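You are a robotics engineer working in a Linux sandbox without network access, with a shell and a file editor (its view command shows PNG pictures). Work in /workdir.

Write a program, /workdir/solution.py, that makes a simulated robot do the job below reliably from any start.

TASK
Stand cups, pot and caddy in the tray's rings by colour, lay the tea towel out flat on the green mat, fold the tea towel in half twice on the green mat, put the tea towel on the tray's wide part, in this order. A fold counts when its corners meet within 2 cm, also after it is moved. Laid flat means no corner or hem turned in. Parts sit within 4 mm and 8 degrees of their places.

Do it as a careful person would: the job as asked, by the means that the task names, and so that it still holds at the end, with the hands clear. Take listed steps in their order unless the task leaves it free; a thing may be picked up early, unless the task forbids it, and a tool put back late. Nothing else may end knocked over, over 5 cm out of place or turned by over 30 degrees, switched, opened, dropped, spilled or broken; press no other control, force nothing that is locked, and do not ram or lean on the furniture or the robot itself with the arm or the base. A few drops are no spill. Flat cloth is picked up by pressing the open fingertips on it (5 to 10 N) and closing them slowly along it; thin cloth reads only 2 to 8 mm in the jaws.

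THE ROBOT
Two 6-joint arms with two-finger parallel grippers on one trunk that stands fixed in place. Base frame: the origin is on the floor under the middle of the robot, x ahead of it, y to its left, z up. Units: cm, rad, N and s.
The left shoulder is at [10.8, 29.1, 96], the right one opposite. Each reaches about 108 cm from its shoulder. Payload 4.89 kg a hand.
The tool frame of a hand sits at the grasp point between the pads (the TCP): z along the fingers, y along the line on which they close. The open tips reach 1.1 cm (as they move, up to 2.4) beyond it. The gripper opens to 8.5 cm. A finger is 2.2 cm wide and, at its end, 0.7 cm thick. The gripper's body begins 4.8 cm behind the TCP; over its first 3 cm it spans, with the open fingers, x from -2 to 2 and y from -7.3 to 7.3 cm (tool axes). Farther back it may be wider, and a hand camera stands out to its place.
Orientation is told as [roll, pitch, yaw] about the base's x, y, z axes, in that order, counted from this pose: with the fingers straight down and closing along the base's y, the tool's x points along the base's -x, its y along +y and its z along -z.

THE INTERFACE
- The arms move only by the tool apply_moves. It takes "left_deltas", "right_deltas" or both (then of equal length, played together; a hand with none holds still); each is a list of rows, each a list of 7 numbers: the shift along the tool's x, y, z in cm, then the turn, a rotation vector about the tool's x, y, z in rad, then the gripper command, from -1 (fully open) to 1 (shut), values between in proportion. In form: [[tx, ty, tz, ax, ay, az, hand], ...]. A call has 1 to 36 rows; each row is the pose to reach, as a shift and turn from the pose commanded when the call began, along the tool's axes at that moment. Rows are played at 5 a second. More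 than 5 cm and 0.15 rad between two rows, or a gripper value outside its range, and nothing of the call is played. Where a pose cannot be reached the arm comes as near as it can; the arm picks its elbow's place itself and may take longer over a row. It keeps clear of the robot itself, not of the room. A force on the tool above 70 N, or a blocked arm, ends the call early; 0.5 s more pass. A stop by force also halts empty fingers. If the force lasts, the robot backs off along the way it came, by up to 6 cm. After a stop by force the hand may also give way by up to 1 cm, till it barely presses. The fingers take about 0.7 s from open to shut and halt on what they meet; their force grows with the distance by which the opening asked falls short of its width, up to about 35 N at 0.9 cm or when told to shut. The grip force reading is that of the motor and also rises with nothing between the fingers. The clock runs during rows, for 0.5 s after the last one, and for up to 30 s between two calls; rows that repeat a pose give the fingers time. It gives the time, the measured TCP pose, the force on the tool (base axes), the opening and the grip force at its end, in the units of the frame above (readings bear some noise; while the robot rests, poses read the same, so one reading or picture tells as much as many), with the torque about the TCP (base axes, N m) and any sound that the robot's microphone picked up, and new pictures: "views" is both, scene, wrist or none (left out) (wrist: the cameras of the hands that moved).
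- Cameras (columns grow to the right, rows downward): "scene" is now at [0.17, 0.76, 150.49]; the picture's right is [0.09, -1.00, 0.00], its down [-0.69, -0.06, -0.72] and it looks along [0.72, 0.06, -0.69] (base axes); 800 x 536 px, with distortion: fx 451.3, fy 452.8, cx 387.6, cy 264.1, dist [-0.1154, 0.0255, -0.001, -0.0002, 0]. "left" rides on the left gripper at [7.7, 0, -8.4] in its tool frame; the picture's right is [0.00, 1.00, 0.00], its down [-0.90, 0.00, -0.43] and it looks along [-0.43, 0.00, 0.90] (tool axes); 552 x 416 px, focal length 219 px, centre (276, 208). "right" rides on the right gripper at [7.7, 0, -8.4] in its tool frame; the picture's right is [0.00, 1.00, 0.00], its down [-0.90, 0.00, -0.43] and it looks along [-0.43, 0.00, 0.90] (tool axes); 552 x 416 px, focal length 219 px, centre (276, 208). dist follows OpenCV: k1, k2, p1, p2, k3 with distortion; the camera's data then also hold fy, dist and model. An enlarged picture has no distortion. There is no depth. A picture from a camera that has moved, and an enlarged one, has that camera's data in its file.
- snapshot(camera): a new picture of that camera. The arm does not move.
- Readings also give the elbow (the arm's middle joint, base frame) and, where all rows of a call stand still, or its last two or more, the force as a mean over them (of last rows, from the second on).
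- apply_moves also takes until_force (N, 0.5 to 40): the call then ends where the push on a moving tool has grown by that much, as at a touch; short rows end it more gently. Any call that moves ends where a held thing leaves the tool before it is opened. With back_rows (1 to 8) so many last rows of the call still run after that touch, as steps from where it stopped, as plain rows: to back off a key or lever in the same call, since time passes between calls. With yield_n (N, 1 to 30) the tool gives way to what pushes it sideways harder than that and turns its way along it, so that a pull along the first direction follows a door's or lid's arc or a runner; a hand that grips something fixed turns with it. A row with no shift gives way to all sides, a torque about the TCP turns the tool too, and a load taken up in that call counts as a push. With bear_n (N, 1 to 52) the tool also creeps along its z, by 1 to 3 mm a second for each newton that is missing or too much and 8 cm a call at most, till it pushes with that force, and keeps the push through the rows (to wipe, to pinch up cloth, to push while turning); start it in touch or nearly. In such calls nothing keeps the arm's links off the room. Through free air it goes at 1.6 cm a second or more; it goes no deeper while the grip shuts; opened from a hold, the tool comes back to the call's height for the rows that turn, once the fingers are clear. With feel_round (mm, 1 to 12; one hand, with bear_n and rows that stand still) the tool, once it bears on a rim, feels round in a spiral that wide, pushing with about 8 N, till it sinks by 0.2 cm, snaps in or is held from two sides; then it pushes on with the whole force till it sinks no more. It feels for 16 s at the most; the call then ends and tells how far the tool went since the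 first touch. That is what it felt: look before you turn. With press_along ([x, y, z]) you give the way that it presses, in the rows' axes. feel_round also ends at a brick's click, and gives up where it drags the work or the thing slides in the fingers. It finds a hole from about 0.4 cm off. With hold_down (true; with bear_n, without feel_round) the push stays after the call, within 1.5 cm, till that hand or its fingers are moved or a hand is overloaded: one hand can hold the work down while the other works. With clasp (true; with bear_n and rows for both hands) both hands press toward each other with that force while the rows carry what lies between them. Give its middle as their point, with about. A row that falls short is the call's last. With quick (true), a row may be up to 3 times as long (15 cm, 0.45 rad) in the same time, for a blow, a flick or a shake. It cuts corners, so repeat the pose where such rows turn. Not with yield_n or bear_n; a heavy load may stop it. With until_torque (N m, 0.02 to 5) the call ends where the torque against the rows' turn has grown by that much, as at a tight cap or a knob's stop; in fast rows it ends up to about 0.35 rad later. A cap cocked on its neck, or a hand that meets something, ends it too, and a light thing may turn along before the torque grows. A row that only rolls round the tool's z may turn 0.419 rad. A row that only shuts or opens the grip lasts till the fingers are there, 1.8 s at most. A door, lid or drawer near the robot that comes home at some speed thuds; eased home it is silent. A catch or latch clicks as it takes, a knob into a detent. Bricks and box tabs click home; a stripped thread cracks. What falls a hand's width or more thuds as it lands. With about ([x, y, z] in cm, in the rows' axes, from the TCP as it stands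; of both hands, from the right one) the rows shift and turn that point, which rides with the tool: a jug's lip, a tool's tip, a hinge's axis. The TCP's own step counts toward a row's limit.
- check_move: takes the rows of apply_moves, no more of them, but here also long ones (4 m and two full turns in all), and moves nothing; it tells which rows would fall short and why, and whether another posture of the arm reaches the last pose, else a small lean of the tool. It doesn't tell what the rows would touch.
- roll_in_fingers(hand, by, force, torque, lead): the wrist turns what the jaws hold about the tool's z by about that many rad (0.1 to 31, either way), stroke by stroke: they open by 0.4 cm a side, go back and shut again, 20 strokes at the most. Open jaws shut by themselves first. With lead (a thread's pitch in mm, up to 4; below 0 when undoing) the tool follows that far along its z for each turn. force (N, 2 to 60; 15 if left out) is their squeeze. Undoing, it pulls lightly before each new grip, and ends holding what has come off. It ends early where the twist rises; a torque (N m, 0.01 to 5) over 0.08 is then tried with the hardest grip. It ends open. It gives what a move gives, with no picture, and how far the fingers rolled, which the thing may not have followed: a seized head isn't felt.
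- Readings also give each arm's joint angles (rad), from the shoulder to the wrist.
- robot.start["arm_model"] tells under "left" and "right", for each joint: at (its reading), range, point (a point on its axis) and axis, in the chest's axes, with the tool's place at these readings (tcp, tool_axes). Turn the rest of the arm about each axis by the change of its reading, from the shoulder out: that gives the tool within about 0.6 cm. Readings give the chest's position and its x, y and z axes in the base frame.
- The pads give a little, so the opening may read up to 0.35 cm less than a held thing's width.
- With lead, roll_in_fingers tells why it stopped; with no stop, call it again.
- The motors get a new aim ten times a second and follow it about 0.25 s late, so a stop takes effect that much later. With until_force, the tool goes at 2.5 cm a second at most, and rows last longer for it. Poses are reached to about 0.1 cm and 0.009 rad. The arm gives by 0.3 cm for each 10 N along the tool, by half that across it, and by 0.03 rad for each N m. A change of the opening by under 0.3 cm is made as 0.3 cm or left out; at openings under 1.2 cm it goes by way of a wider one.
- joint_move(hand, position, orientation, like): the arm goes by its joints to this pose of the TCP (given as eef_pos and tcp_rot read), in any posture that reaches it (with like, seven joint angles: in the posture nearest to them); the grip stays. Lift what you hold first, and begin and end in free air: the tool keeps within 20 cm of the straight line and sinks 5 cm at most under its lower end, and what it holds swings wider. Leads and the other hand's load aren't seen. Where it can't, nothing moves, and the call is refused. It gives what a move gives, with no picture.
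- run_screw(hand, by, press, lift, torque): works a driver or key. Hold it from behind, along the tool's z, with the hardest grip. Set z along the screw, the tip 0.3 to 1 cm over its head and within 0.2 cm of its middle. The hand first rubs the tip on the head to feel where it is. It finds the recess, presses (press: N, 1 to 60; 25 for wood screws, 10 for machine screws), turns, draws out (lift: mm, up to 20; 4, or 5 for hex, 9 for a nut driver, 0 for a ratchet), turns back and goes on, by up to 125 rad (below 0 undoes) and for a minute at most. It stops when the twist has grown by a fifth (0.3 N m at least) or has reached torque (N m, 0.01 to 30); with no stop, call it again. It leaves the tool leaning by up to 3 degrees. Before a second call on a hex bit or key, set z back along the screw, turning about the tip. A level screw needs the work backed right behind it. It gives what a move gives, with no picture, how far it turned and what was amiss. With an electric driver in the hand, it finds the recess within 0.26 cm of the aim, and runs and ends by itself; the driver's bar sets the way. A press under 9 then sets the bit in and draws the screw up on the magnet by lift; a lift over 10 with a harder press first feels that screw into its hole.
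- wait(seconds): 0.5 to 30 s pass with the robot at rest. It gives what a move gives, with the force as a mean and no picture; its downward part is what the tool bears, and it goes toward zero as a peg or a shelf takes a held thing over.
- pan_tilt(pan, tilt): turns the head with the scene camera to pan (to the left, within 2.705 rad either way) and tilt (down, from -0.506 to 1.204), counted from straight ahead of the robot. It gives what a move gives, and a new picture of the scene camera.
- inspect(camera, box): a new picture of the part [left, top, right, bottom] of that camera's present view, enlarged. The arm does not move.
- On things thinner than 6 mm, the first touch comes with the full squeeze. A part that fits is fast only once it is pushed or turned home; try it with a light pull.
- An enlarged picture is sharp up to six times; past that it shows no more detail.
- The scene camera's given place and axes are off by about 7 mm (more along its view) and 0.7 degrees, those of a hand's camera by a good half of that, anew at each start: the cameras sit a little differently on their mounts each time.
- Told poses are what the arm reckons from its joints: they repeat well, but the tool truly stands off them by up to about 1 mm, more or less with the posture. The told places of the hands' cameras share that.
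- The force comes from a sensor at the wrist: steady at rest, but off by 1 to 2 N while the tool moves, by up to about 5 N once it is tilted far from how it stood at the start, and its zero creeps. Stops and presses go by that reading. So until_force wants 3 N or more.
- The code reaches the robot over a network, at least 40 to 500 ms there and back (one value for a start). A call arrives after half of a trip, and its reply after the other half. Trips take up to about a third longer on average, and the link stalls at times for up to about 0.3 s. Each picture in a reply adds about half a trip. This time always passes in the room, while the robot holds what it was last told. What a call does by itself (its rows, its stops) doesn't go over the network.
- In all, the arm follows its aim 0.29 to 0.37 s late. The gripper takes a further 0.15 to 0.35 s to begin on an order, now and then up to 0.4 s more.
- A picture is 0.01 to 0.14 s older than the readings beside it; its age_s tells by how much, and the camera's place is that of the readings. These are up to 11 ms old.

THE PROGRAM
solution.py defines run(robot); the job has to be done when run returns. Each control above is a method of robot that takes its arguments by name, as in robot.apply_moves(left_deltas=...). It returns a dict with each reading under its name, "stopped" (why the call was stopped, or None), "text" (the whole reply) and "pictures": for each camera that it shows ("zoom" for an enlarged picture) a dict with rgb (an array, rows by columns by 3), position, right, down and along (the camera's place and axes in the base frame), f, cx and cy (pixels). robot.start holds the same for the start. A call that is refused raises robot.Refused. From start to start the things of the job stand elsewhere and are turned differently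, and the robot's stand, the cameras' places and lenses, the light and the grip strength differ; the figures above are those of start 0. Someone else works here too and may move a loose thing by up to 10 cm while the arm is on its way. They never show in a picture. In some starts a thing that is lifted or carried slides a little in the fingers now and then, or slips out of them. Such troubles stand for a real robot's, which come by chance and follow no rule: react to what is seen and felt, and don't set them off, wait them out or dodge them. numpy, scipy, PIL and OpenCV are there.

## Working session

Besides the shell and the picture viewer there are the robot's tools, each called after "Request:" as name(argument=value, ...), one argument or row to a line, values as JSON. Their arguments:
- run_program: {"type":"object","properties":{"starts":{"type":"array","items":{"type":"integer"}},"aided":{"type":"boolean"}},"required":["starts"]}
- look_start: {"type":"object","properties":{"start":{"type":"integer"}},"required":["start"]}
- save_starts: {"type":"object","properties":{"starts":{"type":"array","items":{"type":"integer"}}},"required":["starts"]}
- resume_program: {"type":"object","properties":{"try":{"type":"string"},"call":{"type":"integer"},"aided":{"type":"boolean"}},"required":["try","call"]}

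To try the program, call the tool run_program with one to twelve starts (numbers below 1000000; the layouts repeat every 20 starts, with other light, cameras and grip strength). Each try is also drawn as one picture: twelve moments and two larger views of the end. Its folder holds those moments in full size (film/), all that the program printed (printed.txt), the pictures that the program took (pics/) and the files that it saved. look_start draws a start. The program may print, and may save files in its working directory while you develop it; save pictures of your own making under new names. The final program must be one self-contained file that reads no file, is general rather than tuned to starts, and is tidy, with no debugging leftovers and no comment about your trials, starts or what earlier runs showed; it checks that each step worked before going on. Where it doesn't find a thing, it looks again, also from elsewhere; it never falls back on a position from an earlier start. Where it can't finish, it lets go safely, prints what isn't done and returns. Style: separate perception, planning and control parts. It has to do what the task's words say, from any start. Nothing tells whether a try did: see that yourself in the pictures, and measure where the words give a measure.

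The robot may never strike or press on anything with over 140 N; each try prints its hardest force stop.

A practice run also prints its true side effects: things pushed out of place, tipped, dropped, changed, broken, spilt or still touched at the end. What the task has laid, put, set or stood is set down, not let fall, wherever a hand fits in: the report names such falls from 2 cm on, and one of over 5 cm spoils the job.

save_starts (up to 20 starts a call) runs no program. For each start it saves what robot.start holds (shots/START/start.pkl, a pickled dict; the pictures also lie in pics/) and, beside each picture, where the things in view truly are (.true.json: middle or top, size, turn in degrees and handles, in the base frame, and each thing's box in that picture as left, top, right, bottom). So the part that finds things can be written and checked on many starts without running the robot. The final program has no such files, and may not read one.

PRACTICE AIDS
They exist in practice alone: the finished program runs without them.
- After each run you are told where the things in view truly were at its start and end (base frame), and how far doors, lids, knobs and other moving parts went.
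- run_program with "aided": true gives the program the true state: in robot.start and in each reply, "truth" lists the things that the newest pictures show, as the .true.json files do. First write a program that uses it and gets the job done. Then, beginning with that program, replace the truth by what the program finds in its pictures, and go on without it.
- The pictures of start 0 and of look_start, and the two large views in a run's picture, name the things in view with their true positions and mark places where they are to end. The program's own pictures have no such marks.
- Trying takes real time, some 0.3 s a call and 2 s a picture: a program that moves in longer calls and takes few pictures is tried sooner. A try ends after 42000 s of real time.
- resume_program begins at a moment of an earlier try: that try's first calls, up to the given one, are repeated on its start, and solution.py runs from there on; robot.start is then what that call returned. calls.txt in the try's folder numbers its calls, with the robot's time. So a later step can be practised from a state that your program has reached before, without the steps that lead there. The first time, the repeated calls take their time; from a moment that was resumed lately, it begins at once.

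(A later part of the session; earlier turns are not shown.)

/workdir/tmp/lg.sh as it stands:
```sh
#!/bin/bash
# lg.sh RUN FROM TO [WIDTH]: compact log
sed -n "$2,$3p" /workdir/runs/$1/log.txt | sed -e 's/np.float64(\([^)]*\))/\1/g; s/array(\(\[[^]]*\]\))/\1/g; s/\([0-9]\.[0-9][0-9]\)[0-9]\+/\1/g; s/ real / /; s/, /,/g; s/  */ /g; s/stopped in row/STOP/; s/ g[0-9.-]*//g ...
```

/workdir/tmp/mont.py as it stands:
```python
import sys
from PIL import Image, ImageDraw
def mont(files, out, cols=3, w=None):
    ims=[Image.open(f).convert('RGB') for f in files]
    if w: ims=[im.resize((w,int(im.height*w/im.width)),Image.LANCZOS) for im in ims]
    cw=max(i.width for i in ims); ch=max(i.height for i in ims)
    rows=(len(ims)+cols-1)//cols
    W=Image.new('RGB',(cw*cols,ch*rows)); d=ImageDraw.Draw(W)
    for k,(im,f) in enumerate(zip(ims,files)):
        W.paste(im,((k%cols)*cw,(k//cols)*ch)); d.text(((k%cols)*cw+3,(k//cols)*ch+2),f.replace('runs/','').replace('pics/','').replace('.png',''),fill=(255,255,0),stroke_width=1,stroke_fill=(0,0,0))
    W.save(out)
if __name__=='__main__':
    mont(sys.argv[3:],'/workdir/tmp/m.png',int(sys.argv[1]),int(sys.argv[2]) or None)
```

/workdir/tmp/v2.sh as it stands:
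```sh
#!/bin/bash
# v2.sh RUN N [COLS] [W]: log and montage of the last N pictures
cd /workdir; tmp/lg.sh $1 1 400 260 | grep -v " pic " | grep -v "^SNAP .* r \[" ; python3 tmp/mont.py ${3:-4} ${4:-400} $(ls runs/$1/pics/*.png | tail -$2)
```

Request:
resume_program(
  try="027_start37",
  call=149,
  aided=true,
)

```text
start 37: the program ran to its end; ended at 422 s after 23 calls; force stops 0; side effects: none; picture: runs/031_start37/film.png
truly, at the start (base frame, cm): tea tray middle [95.8, 24.4, 73.0], turned -92.0 degrees; small tea cup middle [70.5, 5.3, 74.6], turned -90.0 degrees; small tea cup middle [90.5, 3.4, 74.6], turned -65.0 degrees; sugar pot middle [62.7, 5.6, 74.8], turned -92.0 degrees; tea caddy middle [81.2, 3.5, 74.8], turned 44.0 degrees; tea towel middle [63.9, 26.6, 74.1], its own corners [[61.7, 40.2, 72.1], [57.3, 31.6, 72.1], [70.2, 13.3, 72.2], [72.6, 16.9, 72.1]], 24% lying open; green mat top [84.0, -25.2, 72.0], turned -90.0 degrees; tray's wide part top [95.7, 20.7, 72.6], turned -92.0 degrees
truly, at the end (base frame, cm): tea tray middle [95.8, 24.4, 73.0], turned -92.0 degrees; small tea cup middle [92.7, 34.6, 75.2], turned -90.0 degrees; small tea cup middle [85.9, 34.8, 75.2], turned -65.0 degrees; sugar pot middle [99.5, 34.5, 75.4], turned -93.0 degrees; tea caddy middle [106.4, 34.2, 75.4], turned 35.0 degrees; tea towel middle [67.2, -13.6, 72.4], its own corners [[74.4, -23.8, 72.5], [73.9, -24.0, 72.2], [74.5, -23.9, 72.2], [73.6, -23.6, 72.7]], 26% lying open; green mat top [84.0, -25.2, 72.0], turned -90.0 degrees; tray's wide part top [95.7, 20.7, 72.6], turned -92.0 degrees
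```

```bash
cd /workdir; tmp/v2.sh 031_start37 11; grep "^SNAP .* r \[" runs/031_start37/log.txt | cut -c1-200
```

```text
WALL 20:16:54
 1 12 t 376.8 n4 l [60.26,-4.08,84.06] [ 0. -0. -1.58] F[0.3,-0.2,-0.8] w8.0 r [60.7,-22.26,84.08] [0. 0. 1.56] F[-0.2,0.5,-1.1] w7.96 
 2 15 t 380.7 n15 l [53.28,-4.36,69.13] [ 1.33 -0.06 -1.82] F[0.5,1.7,5.3] w8.46 r [53.2,-21.5,69.13] [-1.33 0.06 1.33] F[-2.5,-0.7,-0.1] w8.5 
 3 32 t 385.7 n20 l [53.09,-4.33,74.86] [ 1.33 -0.07 -1.81] F[0.5,2.0,5.5] w8.46 r [53.13,-21.39,74.89] [-1.33 0.06 1.33] F[-2.1,-0.5,-0.8] w8.5 
 4 49 t 389.3 n13 l [49.56,-4.02,73.36] [ 1.23 -0.09 -1.81] F[1.0,2.4,5.8] w0.23 r [49.61,-21.21,73.33] [-1.24 0.08 1.34] F[-1.6,-0.6,-0.3] w0.27 
 6 66 t 392.2 n7 l [46.91,-3.97,76.67] [ 0.84 -0.17 -1.75] F[0.0,1.8,3.0] w0.23 r [46.81,-21.08,76.68] [-0.83 0.17 1.39] F[-0.7,0.0,-0.8] w0.27 
 7 83 t 395.1 n19 l [46.87,-3.08,76.69] [ 0.84 -0.17 -1.76] F[-0.2,-0.1,3.1] w0.23 r [46.83,-21.98,76.67] [-0.83 0.17 1.39] F[-0.6,1.9,-0.8] w0.27 STOP 10 (right hand): the force on the tool changed by as mu
g 2.88 xf 74.15 {'left': -3.92,'right': -22.31}
 9 110 t 399.4 n14 l [59.42,-3.32,85.61] [ 0.02 -0.25 -1.57] F[-0.1,0.6,-2.0] w0.23 r [59.45,-21.8,85.63] [-0.02 0.25 1.56] F[-0.7,1.1,-0.7] w0.27 
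SNAP apex [[59.4,-23.6,86.7],[73.8,-24.0,72.3],[74.5,-23.9,72.3],[59.3,-23.5,86.0]] [0.23,0.27] [[59.5,-3.9,83.3],[59.5,-22.4,83.3]]
P1 2.15
 12 145 t 404.6 n16 l [71.89,-3.33,75.86] [-0.59 -0.21 -1.43] F[-0.1,-1.7,-2.6] w0.23 r [71.87,-21.72,75.87] [0.59 0.21 1.71] F[-1.4,1.1,-0.3] w0.27 
SNAP down [[72.4,-23.5,76.6],[73.8,-24.0,72.3],[74.5,-23.9,72.3],[72.0,-23.4,76.3]] [0.23,0.27] [[70.6,-3.9,73.9],[70.6,-22.3,73.9]]
 15 168 t 408.6 n10 l [68.39,-3.39,76.21] [-0. -0.25 -1.57] F[0.4,0.2,-0.6] w4.52 r [68.44,-21.76,76.17] [0. 0.25 1.57] F[0.2,1.1,-0.4] w4.49 
SNAP open [[69.7,-21.8,77.4],[73.8,-24.0,72.3],[74.5,-23.9,72.3],[69.8,-21.4,77.2]] [4.52,4.49] [[68.4,-3.9,74.2],[68.4,-22.3,74.1]]
 18 188 t 413.6 n15 l [71.63,-3.4,74.66] [ 0. -0.25 -1.58] F[0.3,0.4,2.8] w4.52 r [71.6,-21.8,74.76] [0. 0.25 1.57] F[-1.0,0.3,4.1] w4.52 
 20 195 t 416.2 n6 l [71.63,-3.38,84.92] [ 0. -0.25 -1.58] F[-0.3,-0.2,-1.8] w4.52 r [71.51,-21.78,84.88] [-0. 0.25 1.57] F[-0.2,0.6,-0.9] w4.49 
 21 199 t 420.5 n16 l [62.92,23.65,96.08] [ 0. 0. -0.6] F[-0.7,-0.1,-0.8] w4.52 r [73.25,-25.31,114.09] [0. 0. 0.] F[0.1,0.6,-1.0] w4.49 
 > look_at_mat top1 area 329 [ 66.89 -12.96] d[14.94 14.67] b[21.71 21.89] skew 0.2 dir 90 mf 0.4 SPREAD [0.5 0.9 0.8 0.6 0.1 0.5]
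PACKET [[74.4,-23.8,72.5],[73.9,-24.0,72.2],[74.5,-23.9,72.2],[73.6,-23.6,72.7]] SPREAD [0.5 0.9 0.8 0.6 0.1 0.5]
SNAP end [[74.4,-23.8,72.5],[73.9,-24.0,72.2],[74.5,-23.9,72.2],[73.6,-23.6,72.7]] [4.52,4.49] [[62.9,23.6,94.0],[73.2,-25.3,112.0]]
END 200
SNAP shut r [[48.5, -23.0, 73.8], [77.7, -24.1, 72.3], [78.4, -24.0, 72.3], [49.3, -22.9, 73.4]] [0.23, 0.27] [[51.7, -4.6, 72.6], [51.8, -21.8, 72.5]]
SNAP taut r [[46.0, -23.8, 77.5], [73.8, -24.0, 72.3], [74.5, -23.9, 72.3], [46.5, -23.7, 76.9]] [0.23, 0.27] [[48.6, -3.7, 75.1], [48.5, -22.6, 75.1]]
SNAP apex r [[59.4, -23.6, 86.7], [73.8, -24.0, 72.3], [74.5, -23.9, 72.3], [59.3, -23.5, 86.0]] [0.23, 0.27] [[59.5, -3.9, 83.3], [59.5, -22.4, 83.3]]
SNAP down r [[72.4, -23.5, 76.7], [73.8, -24.0, 72.3], [74.5, -23.9, 72.3], [72.0, -23.4, 76.3]] [0.23, 0.27] [[70.6, -3.9, 73.9], [70.6, -22.3, 73.9]]
SNAP open r [[69.7, -21.8, 77.4], [73.8, -24.0, 72.3], [74.5, -23.9, 72.3], [69.8, -21.4, 77.2]] [4.52, 4.49] [[68.4, -3.9, 74.2], [68.4, -22.3, 74.1]]
SNAP dab r [[73.7, -23.6, 74.1], [73.9, -24.0, 72.2], [74.5, -23.9, 72.1], [73.4, -23.4, 73.9]] [4.52, 4.52] [[71.6, -3.9, 72.6], [71.6, -22.3, 72.7]]
```

View /workdir/tmp/m.png

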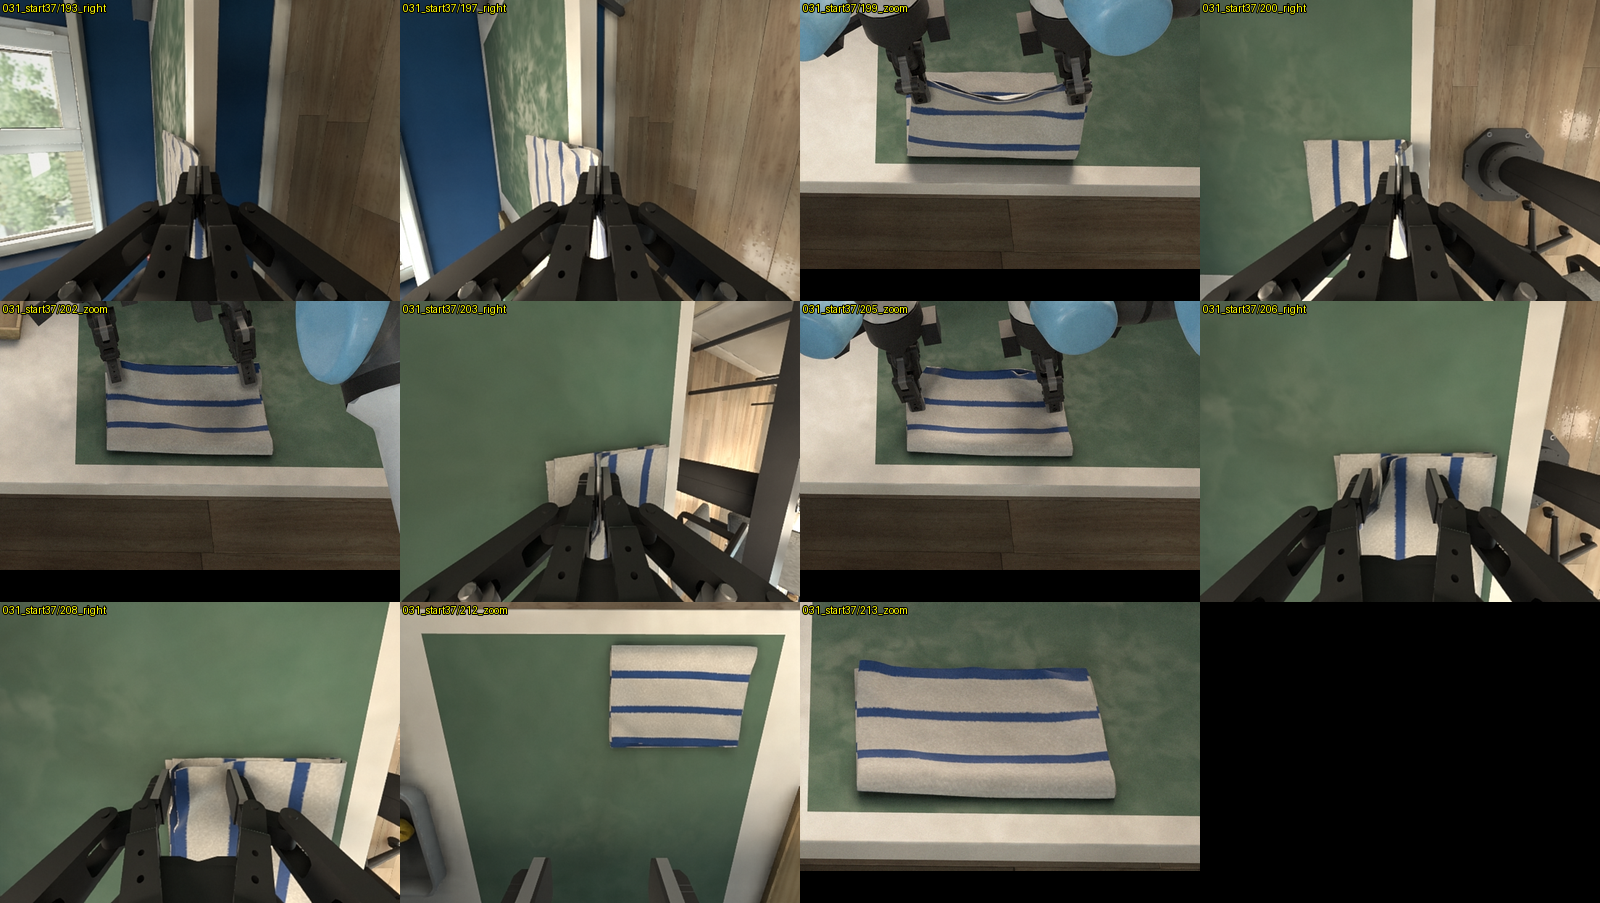

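```bash
cd /workdir; wc -l src/*.py; cat build.sh
```

```text
    16 src/00_head.py
   170 src/10_geometry.py
   140 src/20_camera.py
   117 src/22_mat.py
   120 src/24_outlines.py
   223 src/26_things.py
   164 src/30_towel.py
   105 src/40_reach.py
   102 src/42_grasps.py
   191 src/44_pinches.py
    83 src/46_tracks.py
   143 src/60_rig.py
    72 src/62_cloth.py
    96 src/70_table.py
   161 src/72_tea_set.py
   157 src/74_towel.py
   120 src/76_folds.py
    34 src/90_run.py
  2214 total
#!/bin/bash
# ./build.sh -> final solution.py ; ./build.sh dev [extra.py] -> with logging wrapper
cd /workdir
cat src/*.py > solution.py
if [ "$1" = dev ]; then
  sed '/^#EXTRA#/,$d' exp/dev.py >> solution.py
  shift; for f in "$@"; do cat "$f" >> solution.py; done
  sed '1,/^#EXTRA#/d' exp/dev.py >> solution.py
fi
python3 -m py_compile solution.py && wc -l solution.py; rm -rf __pycache__
```

```bash
cd /workdir; cat src/00_head.py src/10_geometry.py src/20_camera.py src/22_mat.py
```

```text
"""Sets a tea tray: cups, pot and caddy go into their rings, then the tea towel is spread on
the green mat, folded in half twice and laid on the tray's wide part.

Parts: geometry, perception, planning, control, and the job's steps. Units are cm, rad and N,
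in the robot's base frame.
"""
import functools
import itertools
import math
from dataclasses import dataclass, replace

import cv2
import numpy as np
from scipy import ndimage, optimize
from scipy.spatial.transform import Rotation



# ======================================================================================
# Geometry
# ======================================================================================

UP = np.array([0.0, 0.0, 1.0])
TOOL_DOWN = np.diag([-1.0, 1.0, -1.0])


def unit(vector):
    vector = np.asarray(vector, float)
    return vector / max(np.linalg.norm(vector), 1e-9)


def distance(a, b):
    return float(np.linalg.norm(np.asarray(a, float) - np.asarray(b, float)))


def heading(angle):
    return np.array([math.cos(angle), math.sin(angle)])


def angle_of(vector):
    return math.atan2(vector[1], vector[0])


def left_of(vector):
    return np.array([-vector[1], vector[0]])


def wrap(angle):
    return (angle + math.pi) % (2 * math.pi) - math.pi


def at_height(xy, z):
    """Points of the plane (any leading shape) as 3D points at height z."""
    xy = np.asarray(xy, float)[..., :2]
    return np.concatenate([xy, np.broadcast_to(z, xy.shape[:-1])[..., None]], axis=-1)


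def turn(rotation_vector):
    return Rotation.from_rotvec(rotation_vector).as_matrix()


@dataclass
class Pose:
    """A hand's pose: fingers down, turned by yaw, then leaned the way `lean` points and by
    as many rad as it is long. The jaws close across the yaw's heading; the camera sits behind."""
    position: np.ndarray
    yaw: float = 0.0
    lean: np.ndarray = (0.0, 0.0)

    def __post_init__(self):
        self.position, self.lean = np.array(self.position, float), np.array(self.lean, float)
        self.axes = turn(at_height(-left_of(self.lean), 0.0)) @ turn(self.yaw * UP) @ TOOL_DOWN

    @classmethod
    def placing(cls, tool_point, place, yaw, lean):
        """The pose that puts a point given in tool axes at a place."""
        return cls(place - cls(np.zeros(3), yaw, lean).axes @ tool_point, yaw, lean)

    @classmethod
    def from_readings(cls, position, roll_pitch_yaw, yaw_near):
        axes = Rotation.from_euler("xyz", roll_pitch_yaw).as_matrix() @ TOOL_DOWN
        lean = unit(axes[:2, 2]) * math.acos(min(1.0, -axes[2, 2]))
        upright = turn(at_height(left_of(lean), 0.0)) @ axes
        return cls(position, yaw_near + wrap(angle_of(-upright[:, 0]) - yaw_near), lean)

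    def place_of(self, tool_points):
        return self.position + np.asarray(tool_points, float) @ self.axes.T

    def shifted(self, shift):
        return Pose(self.position + shift, self.yaw, self.lean)

    def raised_to(self, z):
        return Pose(at_height(self.position, z), self.yaw, self.lean)

    def toward(self, other, share):
        return Pose(self.position + share * (other.position - self.position),
                    self.yaw + share * (other.yaw - self.yaw),
                    self.lean + share * (other.lean - self.lean))

    def turn_to(self, other):
        """An upper bound on the angle turned on the way to another pose."""
        return abs(other.yaw - self.yaw) + distance(other.lean, self.lean)


@dataclass
class Rectangle:
    centre: np.ndarray
    along: np.ndarray
    length: float
    width: float

    @classmethod
    def around(cls, points):
        """The smallest rectangle round the points; `along` follows its longer side."""
        centre, (first, second), degrees = cv2.minAreaRect(np.float32(points))
        along = heading(math.radians(degrees))
        if first < second:
            first, second, along = second, first, left_of(along)
        return cls(np.array(centre), along, first, second)

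    def point(self, along, across):
        """The point at these shares (-1 to 1) of the half length and half width."""
        return (self.centre + along * self.length / 2 * self.along
                + across * self.width / 2 * left_of(self.along))

    def corners(self, grown=0.0):
        return np.array([self.point(a, b) + grown * (a * self.along + b * left_of(self.along))
                         for a, b in ((-1, -1), (1, -1), (1, 1), (-1, 1))])

    def margin(self, points):
        """How far inside the outline each point lies; negative outside."""
        offset = np.asarray(points, float)[..., :2] - self.centre
        return np.minimum(self.length / 2 - np.abs(offset @ self.along),
                          self.width / 2 - np.abs(offset @ left_of(self.along)))


@dataclass
class Quadrangle:
    """Four corners: near right, far right, far left, near left."""
    corners: np.ndarray

    @classmethod
    def fitting(cls, points):
        """The quadrangle whose sides pass closest to the points of an outline."""
        rough = Rectangle.around(points).corners()
        rough = np.roll(rough, -np.argmin(rough.sum(axis=1)), axis=0)
        fit = optimize.least_squares(lambda values: cls(values.reshape(4, 2)).margin(points),
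                                     rough.ravel(), loss="soft_l1", f_scale=0.2)
        return cls(fit.x.reshape(4, 2))

    @property
    def sides(self):
        return list(zip(self.corners, np.roll(self.corners, -1, axis=0)))

    @property
    def depths(self):
        """The lengths of the right and of the left side."""
        return np.array([distance(*side) for side in self.sides[0::2]])

    @property
    def breadths(self):
        """The lengths of the far and of the near side."""
        return np.array([distance(*side) for side in self.sides[1::2]])

    @property
    def diagonals(self):
        """Both diagonals, the shorter one first, each as its left end and its right end."""
        return sorted((self.corners[[2, 0]], self.corners[[3, 1]]), key=lambda ends: distance(*ends))

    @property
    def skew(self):
        return distance(*self.diagonals[1]) - distance(*self.diagonals[0])

    def point(self, ahead, aside):
        """The point at these shares (-1 to 1) of the way from the middle to the far and left side."""
        return np.array([(1 + a * ahead) * (1 + b * aside) / 4
                         for a, b in ((-1, -1), (1, -1), (1, 1), (-1, 1))]) @ self.corners

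    def margin(self, points):
        """How far inside the outline each point lies; negative outside."""
        return np.min([(points - a) @ left_of(unit(b - a)) for a, b in self.sides], axis=0)

    def misfit(self, points):
        """How far at most an outline strays from the sides, or falls short of the corners."""
        gaps = np.linalg.norm(self.corners[:, None] - points, axis=2).min(axis=1)
        return max(np.abs(self.margin(points)).max(), gaps.max())


# ======================================================================================
# Perception: cameras
# ======================================================================================

FULLY_OPEN = 8.5


class View:
    """One picture with its camera's pose and lens; for a hand camera, the jaws' opening too."""

    def __init__(self, picture, mount=np.zeros(6), white=np.ones(3), opening=None):
        told_axes = np.array([picture["right"], picture["down"], picture["along"]], float).T
        self.axes = told_axes @ turn(mount[3:])
        self.position = np.array(picture["position"], float) + told_axes @ mount[:3]
        self.focal = np.array([picture["f"], picture.get("fy", picture["f"])], float)
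        self.centre = np.array([picture["cx"], picture["cy"]], float) - 0.5
        self.distortion = np.array(picture.get("dist", np.zeros(5)), float)
        self.raw, self.white, self.opening = picture["rgb"], white, opening

    def rgb(self):
        """The picture without the camera's colour cast."""
        return np.float32(self.raw / self.white)

    def project(self, points):
        """Pixels of the points, and whether each is in the picture and clear of the hand."""
        local = (np.asarray(points, float) - self.position) @ self.axes
        flat = local[..., :2] / np.maximum(local[..., 2:], 1e-3)
        x, y = flat[..., 0], flat[..., 1]
        seen = (local[..., 2] > 0) & (x * x + y * y < 2.5)
        if self.opening is not None:
            seen &= ~self.behind_hand(x, y)
        if self.distortion.any():
            k1, k2, p1, p2, k3 = self.distortion
            r2 = np.minimum(x * x + y * y, 2.5)
            radial = 1 + r2 * (k1 + r2 * (k2 + r2 * k3))
            flat = np.stack([x * radial + 2 * p1 * x * y + p2 * (r2 + 2 * x * x),
                             y * radial + p1 * (r2 + 2 * y * y) + 2 * p2 * x * y], axis=-1)
        pixels = flat * self.focal + self.centre
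        seen &= ((pixels >= 0) & (pixels <= np.array(self.raw.shape[1::-1]) - 1)).all(axis=-1)
        return pixels, seen

    def behind_hand(self, x, y):
        """Whether the hand that carries this camera hides these directions of view."""
        gap = 0.087 * self.opening / 2 - 0.05
        outer = gap + 0.2 + 1.2 * np.maximum(y - 0.12, 0) + 2.0 * np.maximum(y - 0.3, 0)
        return (y > 0.68) | ((y > 0.12) & (np.abs(x) > gap) & (np.abs(x) < outer))

    def sample(self, image, points):
        """Values of an image of this view at the points, and which of them are seen."""
        pixels, seen = self.project(points)
        listed = np.float32(pixels).reshape(-1, 2)
        padded = np.resize(listed, (-(-len(listed) // 1024), 1024, 2))
        values = cv2.remap(image, padded, None, cv2.INTER_LINEAR)
        values = values.reshape(-1, *image.shape[2:])[:len(listed)]
        return values.reshape(seen.shape + image.shape[2:]), seen


class TopView:
    """A rectangular piece of a level plane as if seen from straight above."""

    def __init__(self, view, low, high, z, cell):
        self.low, self.cell = np.asarray(low, float), cell
        shape = np.ceil((np.asarray(high) - self.low) / cell).astype(int)
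        self.grid = self.place(np.moveaxis(np.indices(shape), 0, -1))
        self.rgb, self.seen = view.sample(view.rgb, at_height(self.grid, z))

    def place(self, index):
        return self.low + np.asarray(index) * self.cell

    def lookup(self, image, points):
        """Values of an image on this grid at the nearest cells; zero beyond its border."""
        index = np.rint((np.asarray(points)[..., :2] - self.low) / self.cell).astype(int)
        inside = ((index >= 0) & (index < image.shape[:2])).all(axis=-1)
        index = index * inside[..., None]
        return image[index[..., 0], index[..., 1]] * inside


def chroma(rgb):
    """Log ratios green to red and blue to green: colour apart from brightness."""
    logs = np.log(np.maximum(rgb, 0) + 6.0)
    return logs[..., 1] - logs[..., 0], logs[..., 2] - logs[..., 1]


def is_green(rgb):
    over_red, blue_over = chroma(rgb)
    return (over_red > 0.1) & (blue_over < 0.02)


def is_blue(rgb):
    over_red, blue_over = chroma(rgb)
    return (blue_over > 0.2) & (over_red > 0.1)


def is_red(rgb):
    over_red, blue_over = chroma(rgb)
    return (over_red < -0.55) & (blue_over > -0.45)


def is_white(rgb):
    over_red, blue_over = chroma(rgb)
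    return (np.abs(over_red + 0.03) < 0.13) & (np.abs(blue_over + 0.02) < 0.15)


def is_wood(rgb):
    over_red, blue_over = chroma(rgb)
    return (np.abs(over_red + 0.25) < 0.2) & (np.abs(blue_over + 0.5) < 0.25)


def white_of(colours):
    """A camera's colour cast, from colours of which the brighter ones are truly white."""
    colours = np.float32(colours).reshape(-1, 3)
    unclipped = colours[colours.max(axis=1) < 245]
    colours = unclipped if len(unclipped) > 20 else colours
    bright = colours[colours.min(axis=1) >= np.percentile(colours.min(axis=1), 85)]
    return np.median(bright / np.maximum(bright.mean(axis=1, keepdims=True), 1), axis=0)


def disc(radius):
    size = 2 * int(round(radius)) + 1
    return cv2.getStructuringElement(cv2.MORPH_ELLIPSE, (size, size))


def opened(mask, radius):
    return cv2.morphologyEx(np.uint8(mask), cv2.MORPH_OPEN, disc(radius)) > 0


def closed(mask, radius):
    return cv2.morphologyEx(np.uint8(mask), cv2.MORPH_CLOSE, disc(radius)) > 0


def heaviest_patch(mask, weight=None):
    """The connected part of a mask with the most cells, or with the most weight."""
    labels, count = ndimage.label(mask)
    if count == 0:
        return mask
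    sums = np.bincount(labels.ravel(), (mask if weight is None else weight & mask).ravel())
    return (labels == np.argmax(sums)) & mask


# ======================================================================================
# Perception: the mat, which also serves to calibrate the hand cameras
# ======================================================================================

WORKSPACE = (np.array([30.0, -75.0]), np.array([125.0, 75.0]))
MAT_SIZE = np.array([54.0, 52.0])


def guess_table_height(first, second):
    """The height at which two views agree best about where the green mat lies."""
    def agreement(z):
        tops = [TopView(view, *WORKSPACE, z, 1.0) for view in (first, second)]
        both = tops[0].seen & tops[1].seen
        a, b = (is_green(top.rgb) & both for top in tops)
        return (a & b).sum() / ((a | b).sum() + 100)

    heights = np.arange(55.0, 92.0, 0.5)
    scores = [agreement(z) for z in heights]
    return float(heights[np.argmax(scores)]) if max(scores) > 0.5 else None


def find_mat(view, z):
    """The mat's outline, or None. `along` is the side that runs to the robot's left."""
    top = TopView(view, *WORKSPACE, z, 0.4)
    patch = heaviest_patch(opened(closed(is_green(top.rgb) & top.seen, 1), 10))
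    if patch.sum() * top.cell ** 2 < 1200:
        return None
    rough = Rectangle.around(top.grid[opened(patch, 25) if opened(patch, 25).any() else patch])
    along = max((rough.along, left_of(rough.along)), key=lambda axis: abs(axis[1]))
    axes = np.array([along, left_of(along)]) * np.sign(along[1])
    local = top.grid[patch] @ axes.T
    ends = []
    for axis in (0, 1):
        lanes = np.rint(local[:, 1 - axis]).astype(int)
        labels, names = lanes - lanes.min() + 1, np.unique(lanes - lanes.min() + 1)
        ends.append([np.median(extreme(local[:, axis], labels, names))
                     for extreme in (ndimage.minimum, ndimage.maximum)])
    ends = np.array(ends)
    return Rectangle(ends.mean(axis=1) @ axes, axes[0], *(ends[:, 1] - ends[:, 0] + top.cell))


def mat_border(mat, step=0.7):
    """Points along the mat's four sides, with their outward normals and side numbers."""
    points, normals, sides = [], [], []
    corners = mat.corners()
    for side, (start, end) in enumerate(zip(corners, np.roll(corners, -1, axis=0))):
        shares = np.arange(2.0, distance(start, end) - 2.0, step) / distance(start, end)
        points += list(start + shares[:, None] * (end - start))
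        normals += [-left_of(unit(end - start))] * len(shares)
        sides += [side] * len(shares)
    return np.array(points), np.array(normals), np.array(sides)


def table_white(views, mat, z):
    """A camera's colour cast, from the white table top round the mat."""
    points, normals, _ = mat_border(mat)
    beside = at_height([points + offset * normals for offset in (1.5, 2.2, 3.0, 4.0)], z)
    samples = [view.sample(view.raw, beside) for view in views]
    colours = np.float32(np.concatenate([values[seen] for values, seen in samples]))
    bright = colours.min(axis=1) > 0.6 * np.percentile(np.append(colours.min(axis=1), 115), 90)
    colours = colours[bright & (colours.max(axis=1) < 245)]
    if len(colours) < 30:
        return white_of(views[0].raw)
    return np.median(colours / colours.mean(axis=1, keepdims=True), axis=0)


def mat_edge_pixels(view, mat, z, reach):
    """Pixels where a view shows the step from mat to table, with their side numbers."""
    points, normals, sides = mat_border(mat)
    offsets = np.arange(-reach - 0.6, reach + 0.6, 0.05)
    lines = points[:, None] + offsets[:, None] * normals[:, None]
    colours, seen = view.sample(view.rgb, at_height(lines, z))
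    rise = ndimage.gaussian_filter1d(colours[..., 0], 2.0, axis=1, order=1)
    peak = np.argmax(rise[:, 12:-12], axis=1) + 12
    rows = np.arange(len(points))
    inner, outer = colours[rows, peak - 12], colours[rows, peak + 12]
    good = (seen.all(axis=1) & is_green(inner) & ~is_green(outer)
            & (outer[:, 0] > 1.4 * inner[:, 0]))
    near_peak = np.abs(np.arange(len(offsets)) - peak[:, None]) <= 8
    weights = np.maximum(rise - 0.3 * rise[rows, peak, None], 0) * near_peak + 1e-9
    found = points + normals * (weights @ offsets / weights.sum(axis=1))[:, None]
    return view.project(at_height(found[good], z))[0], sides[good]


def calibrate_mount(pictures, white, opening, mat, z):
    """How a camera truly sits, from its pictures of the mat's edges.

    Returns its shift and turn, the mat's outline (refined if there are several pictures), and
    the typical misfit in pixels. How far blur shifts the edges is fitted along with them.
    """
    doubt = 2.0 if len(pictures) > 1 else 1e-3
    spread = np.array([0.5] * 3 + [0.008] * 3 + [0.2, doubt, doubt, 0.02 * doubt])

    def outline_after(change):
        return Rectangle(mat.centre + change[7:9], heading(angle_of(mat.along) + change[9]),
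                         *MAT_SIZE)

    def misfits(change, edges):
        corners, parts = at_height(outline_after(change).corners(), z), []
        for picture, (pixels, sides) in zip(pictures, edges):
            view = View(picture, change[:6])
            lines = np.cross(corners - view.position, np.roll(corners, -1, 0) - view.position)
            lines = lines @ view.axes
            lines /= np.linalg.norm(lines[:, :2], axis=1, keepdims=True)
            parts.append((at_height(pixels - view.centre, view.focal[0]) * lines[sides]).sum(axis=1))
        return np.concatenate(parts) - change[6]

    change = np.zeros(len(spread))
    for reach, scale in ((4.0, 2.0), (1.5, 0.7), (0.5, 0.3)):
        edges = [mat_edge_pixels(View(picture, change[:6], white, opening), outline_after(change),
                                 z, reach) for picture in pictures]
        change = optimize.least_squares(lambda c: np.r_[misfits(c, edges), 0.3 * c / spread],
                                        change, loss="soft_l1", f_scale=scale, x_scale=spread).x
    rest = np.abs(misfits(change, edges))
    return change[:6], outline_after(change), np.median(rest) if len(rest) > 80 else math.inf
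```

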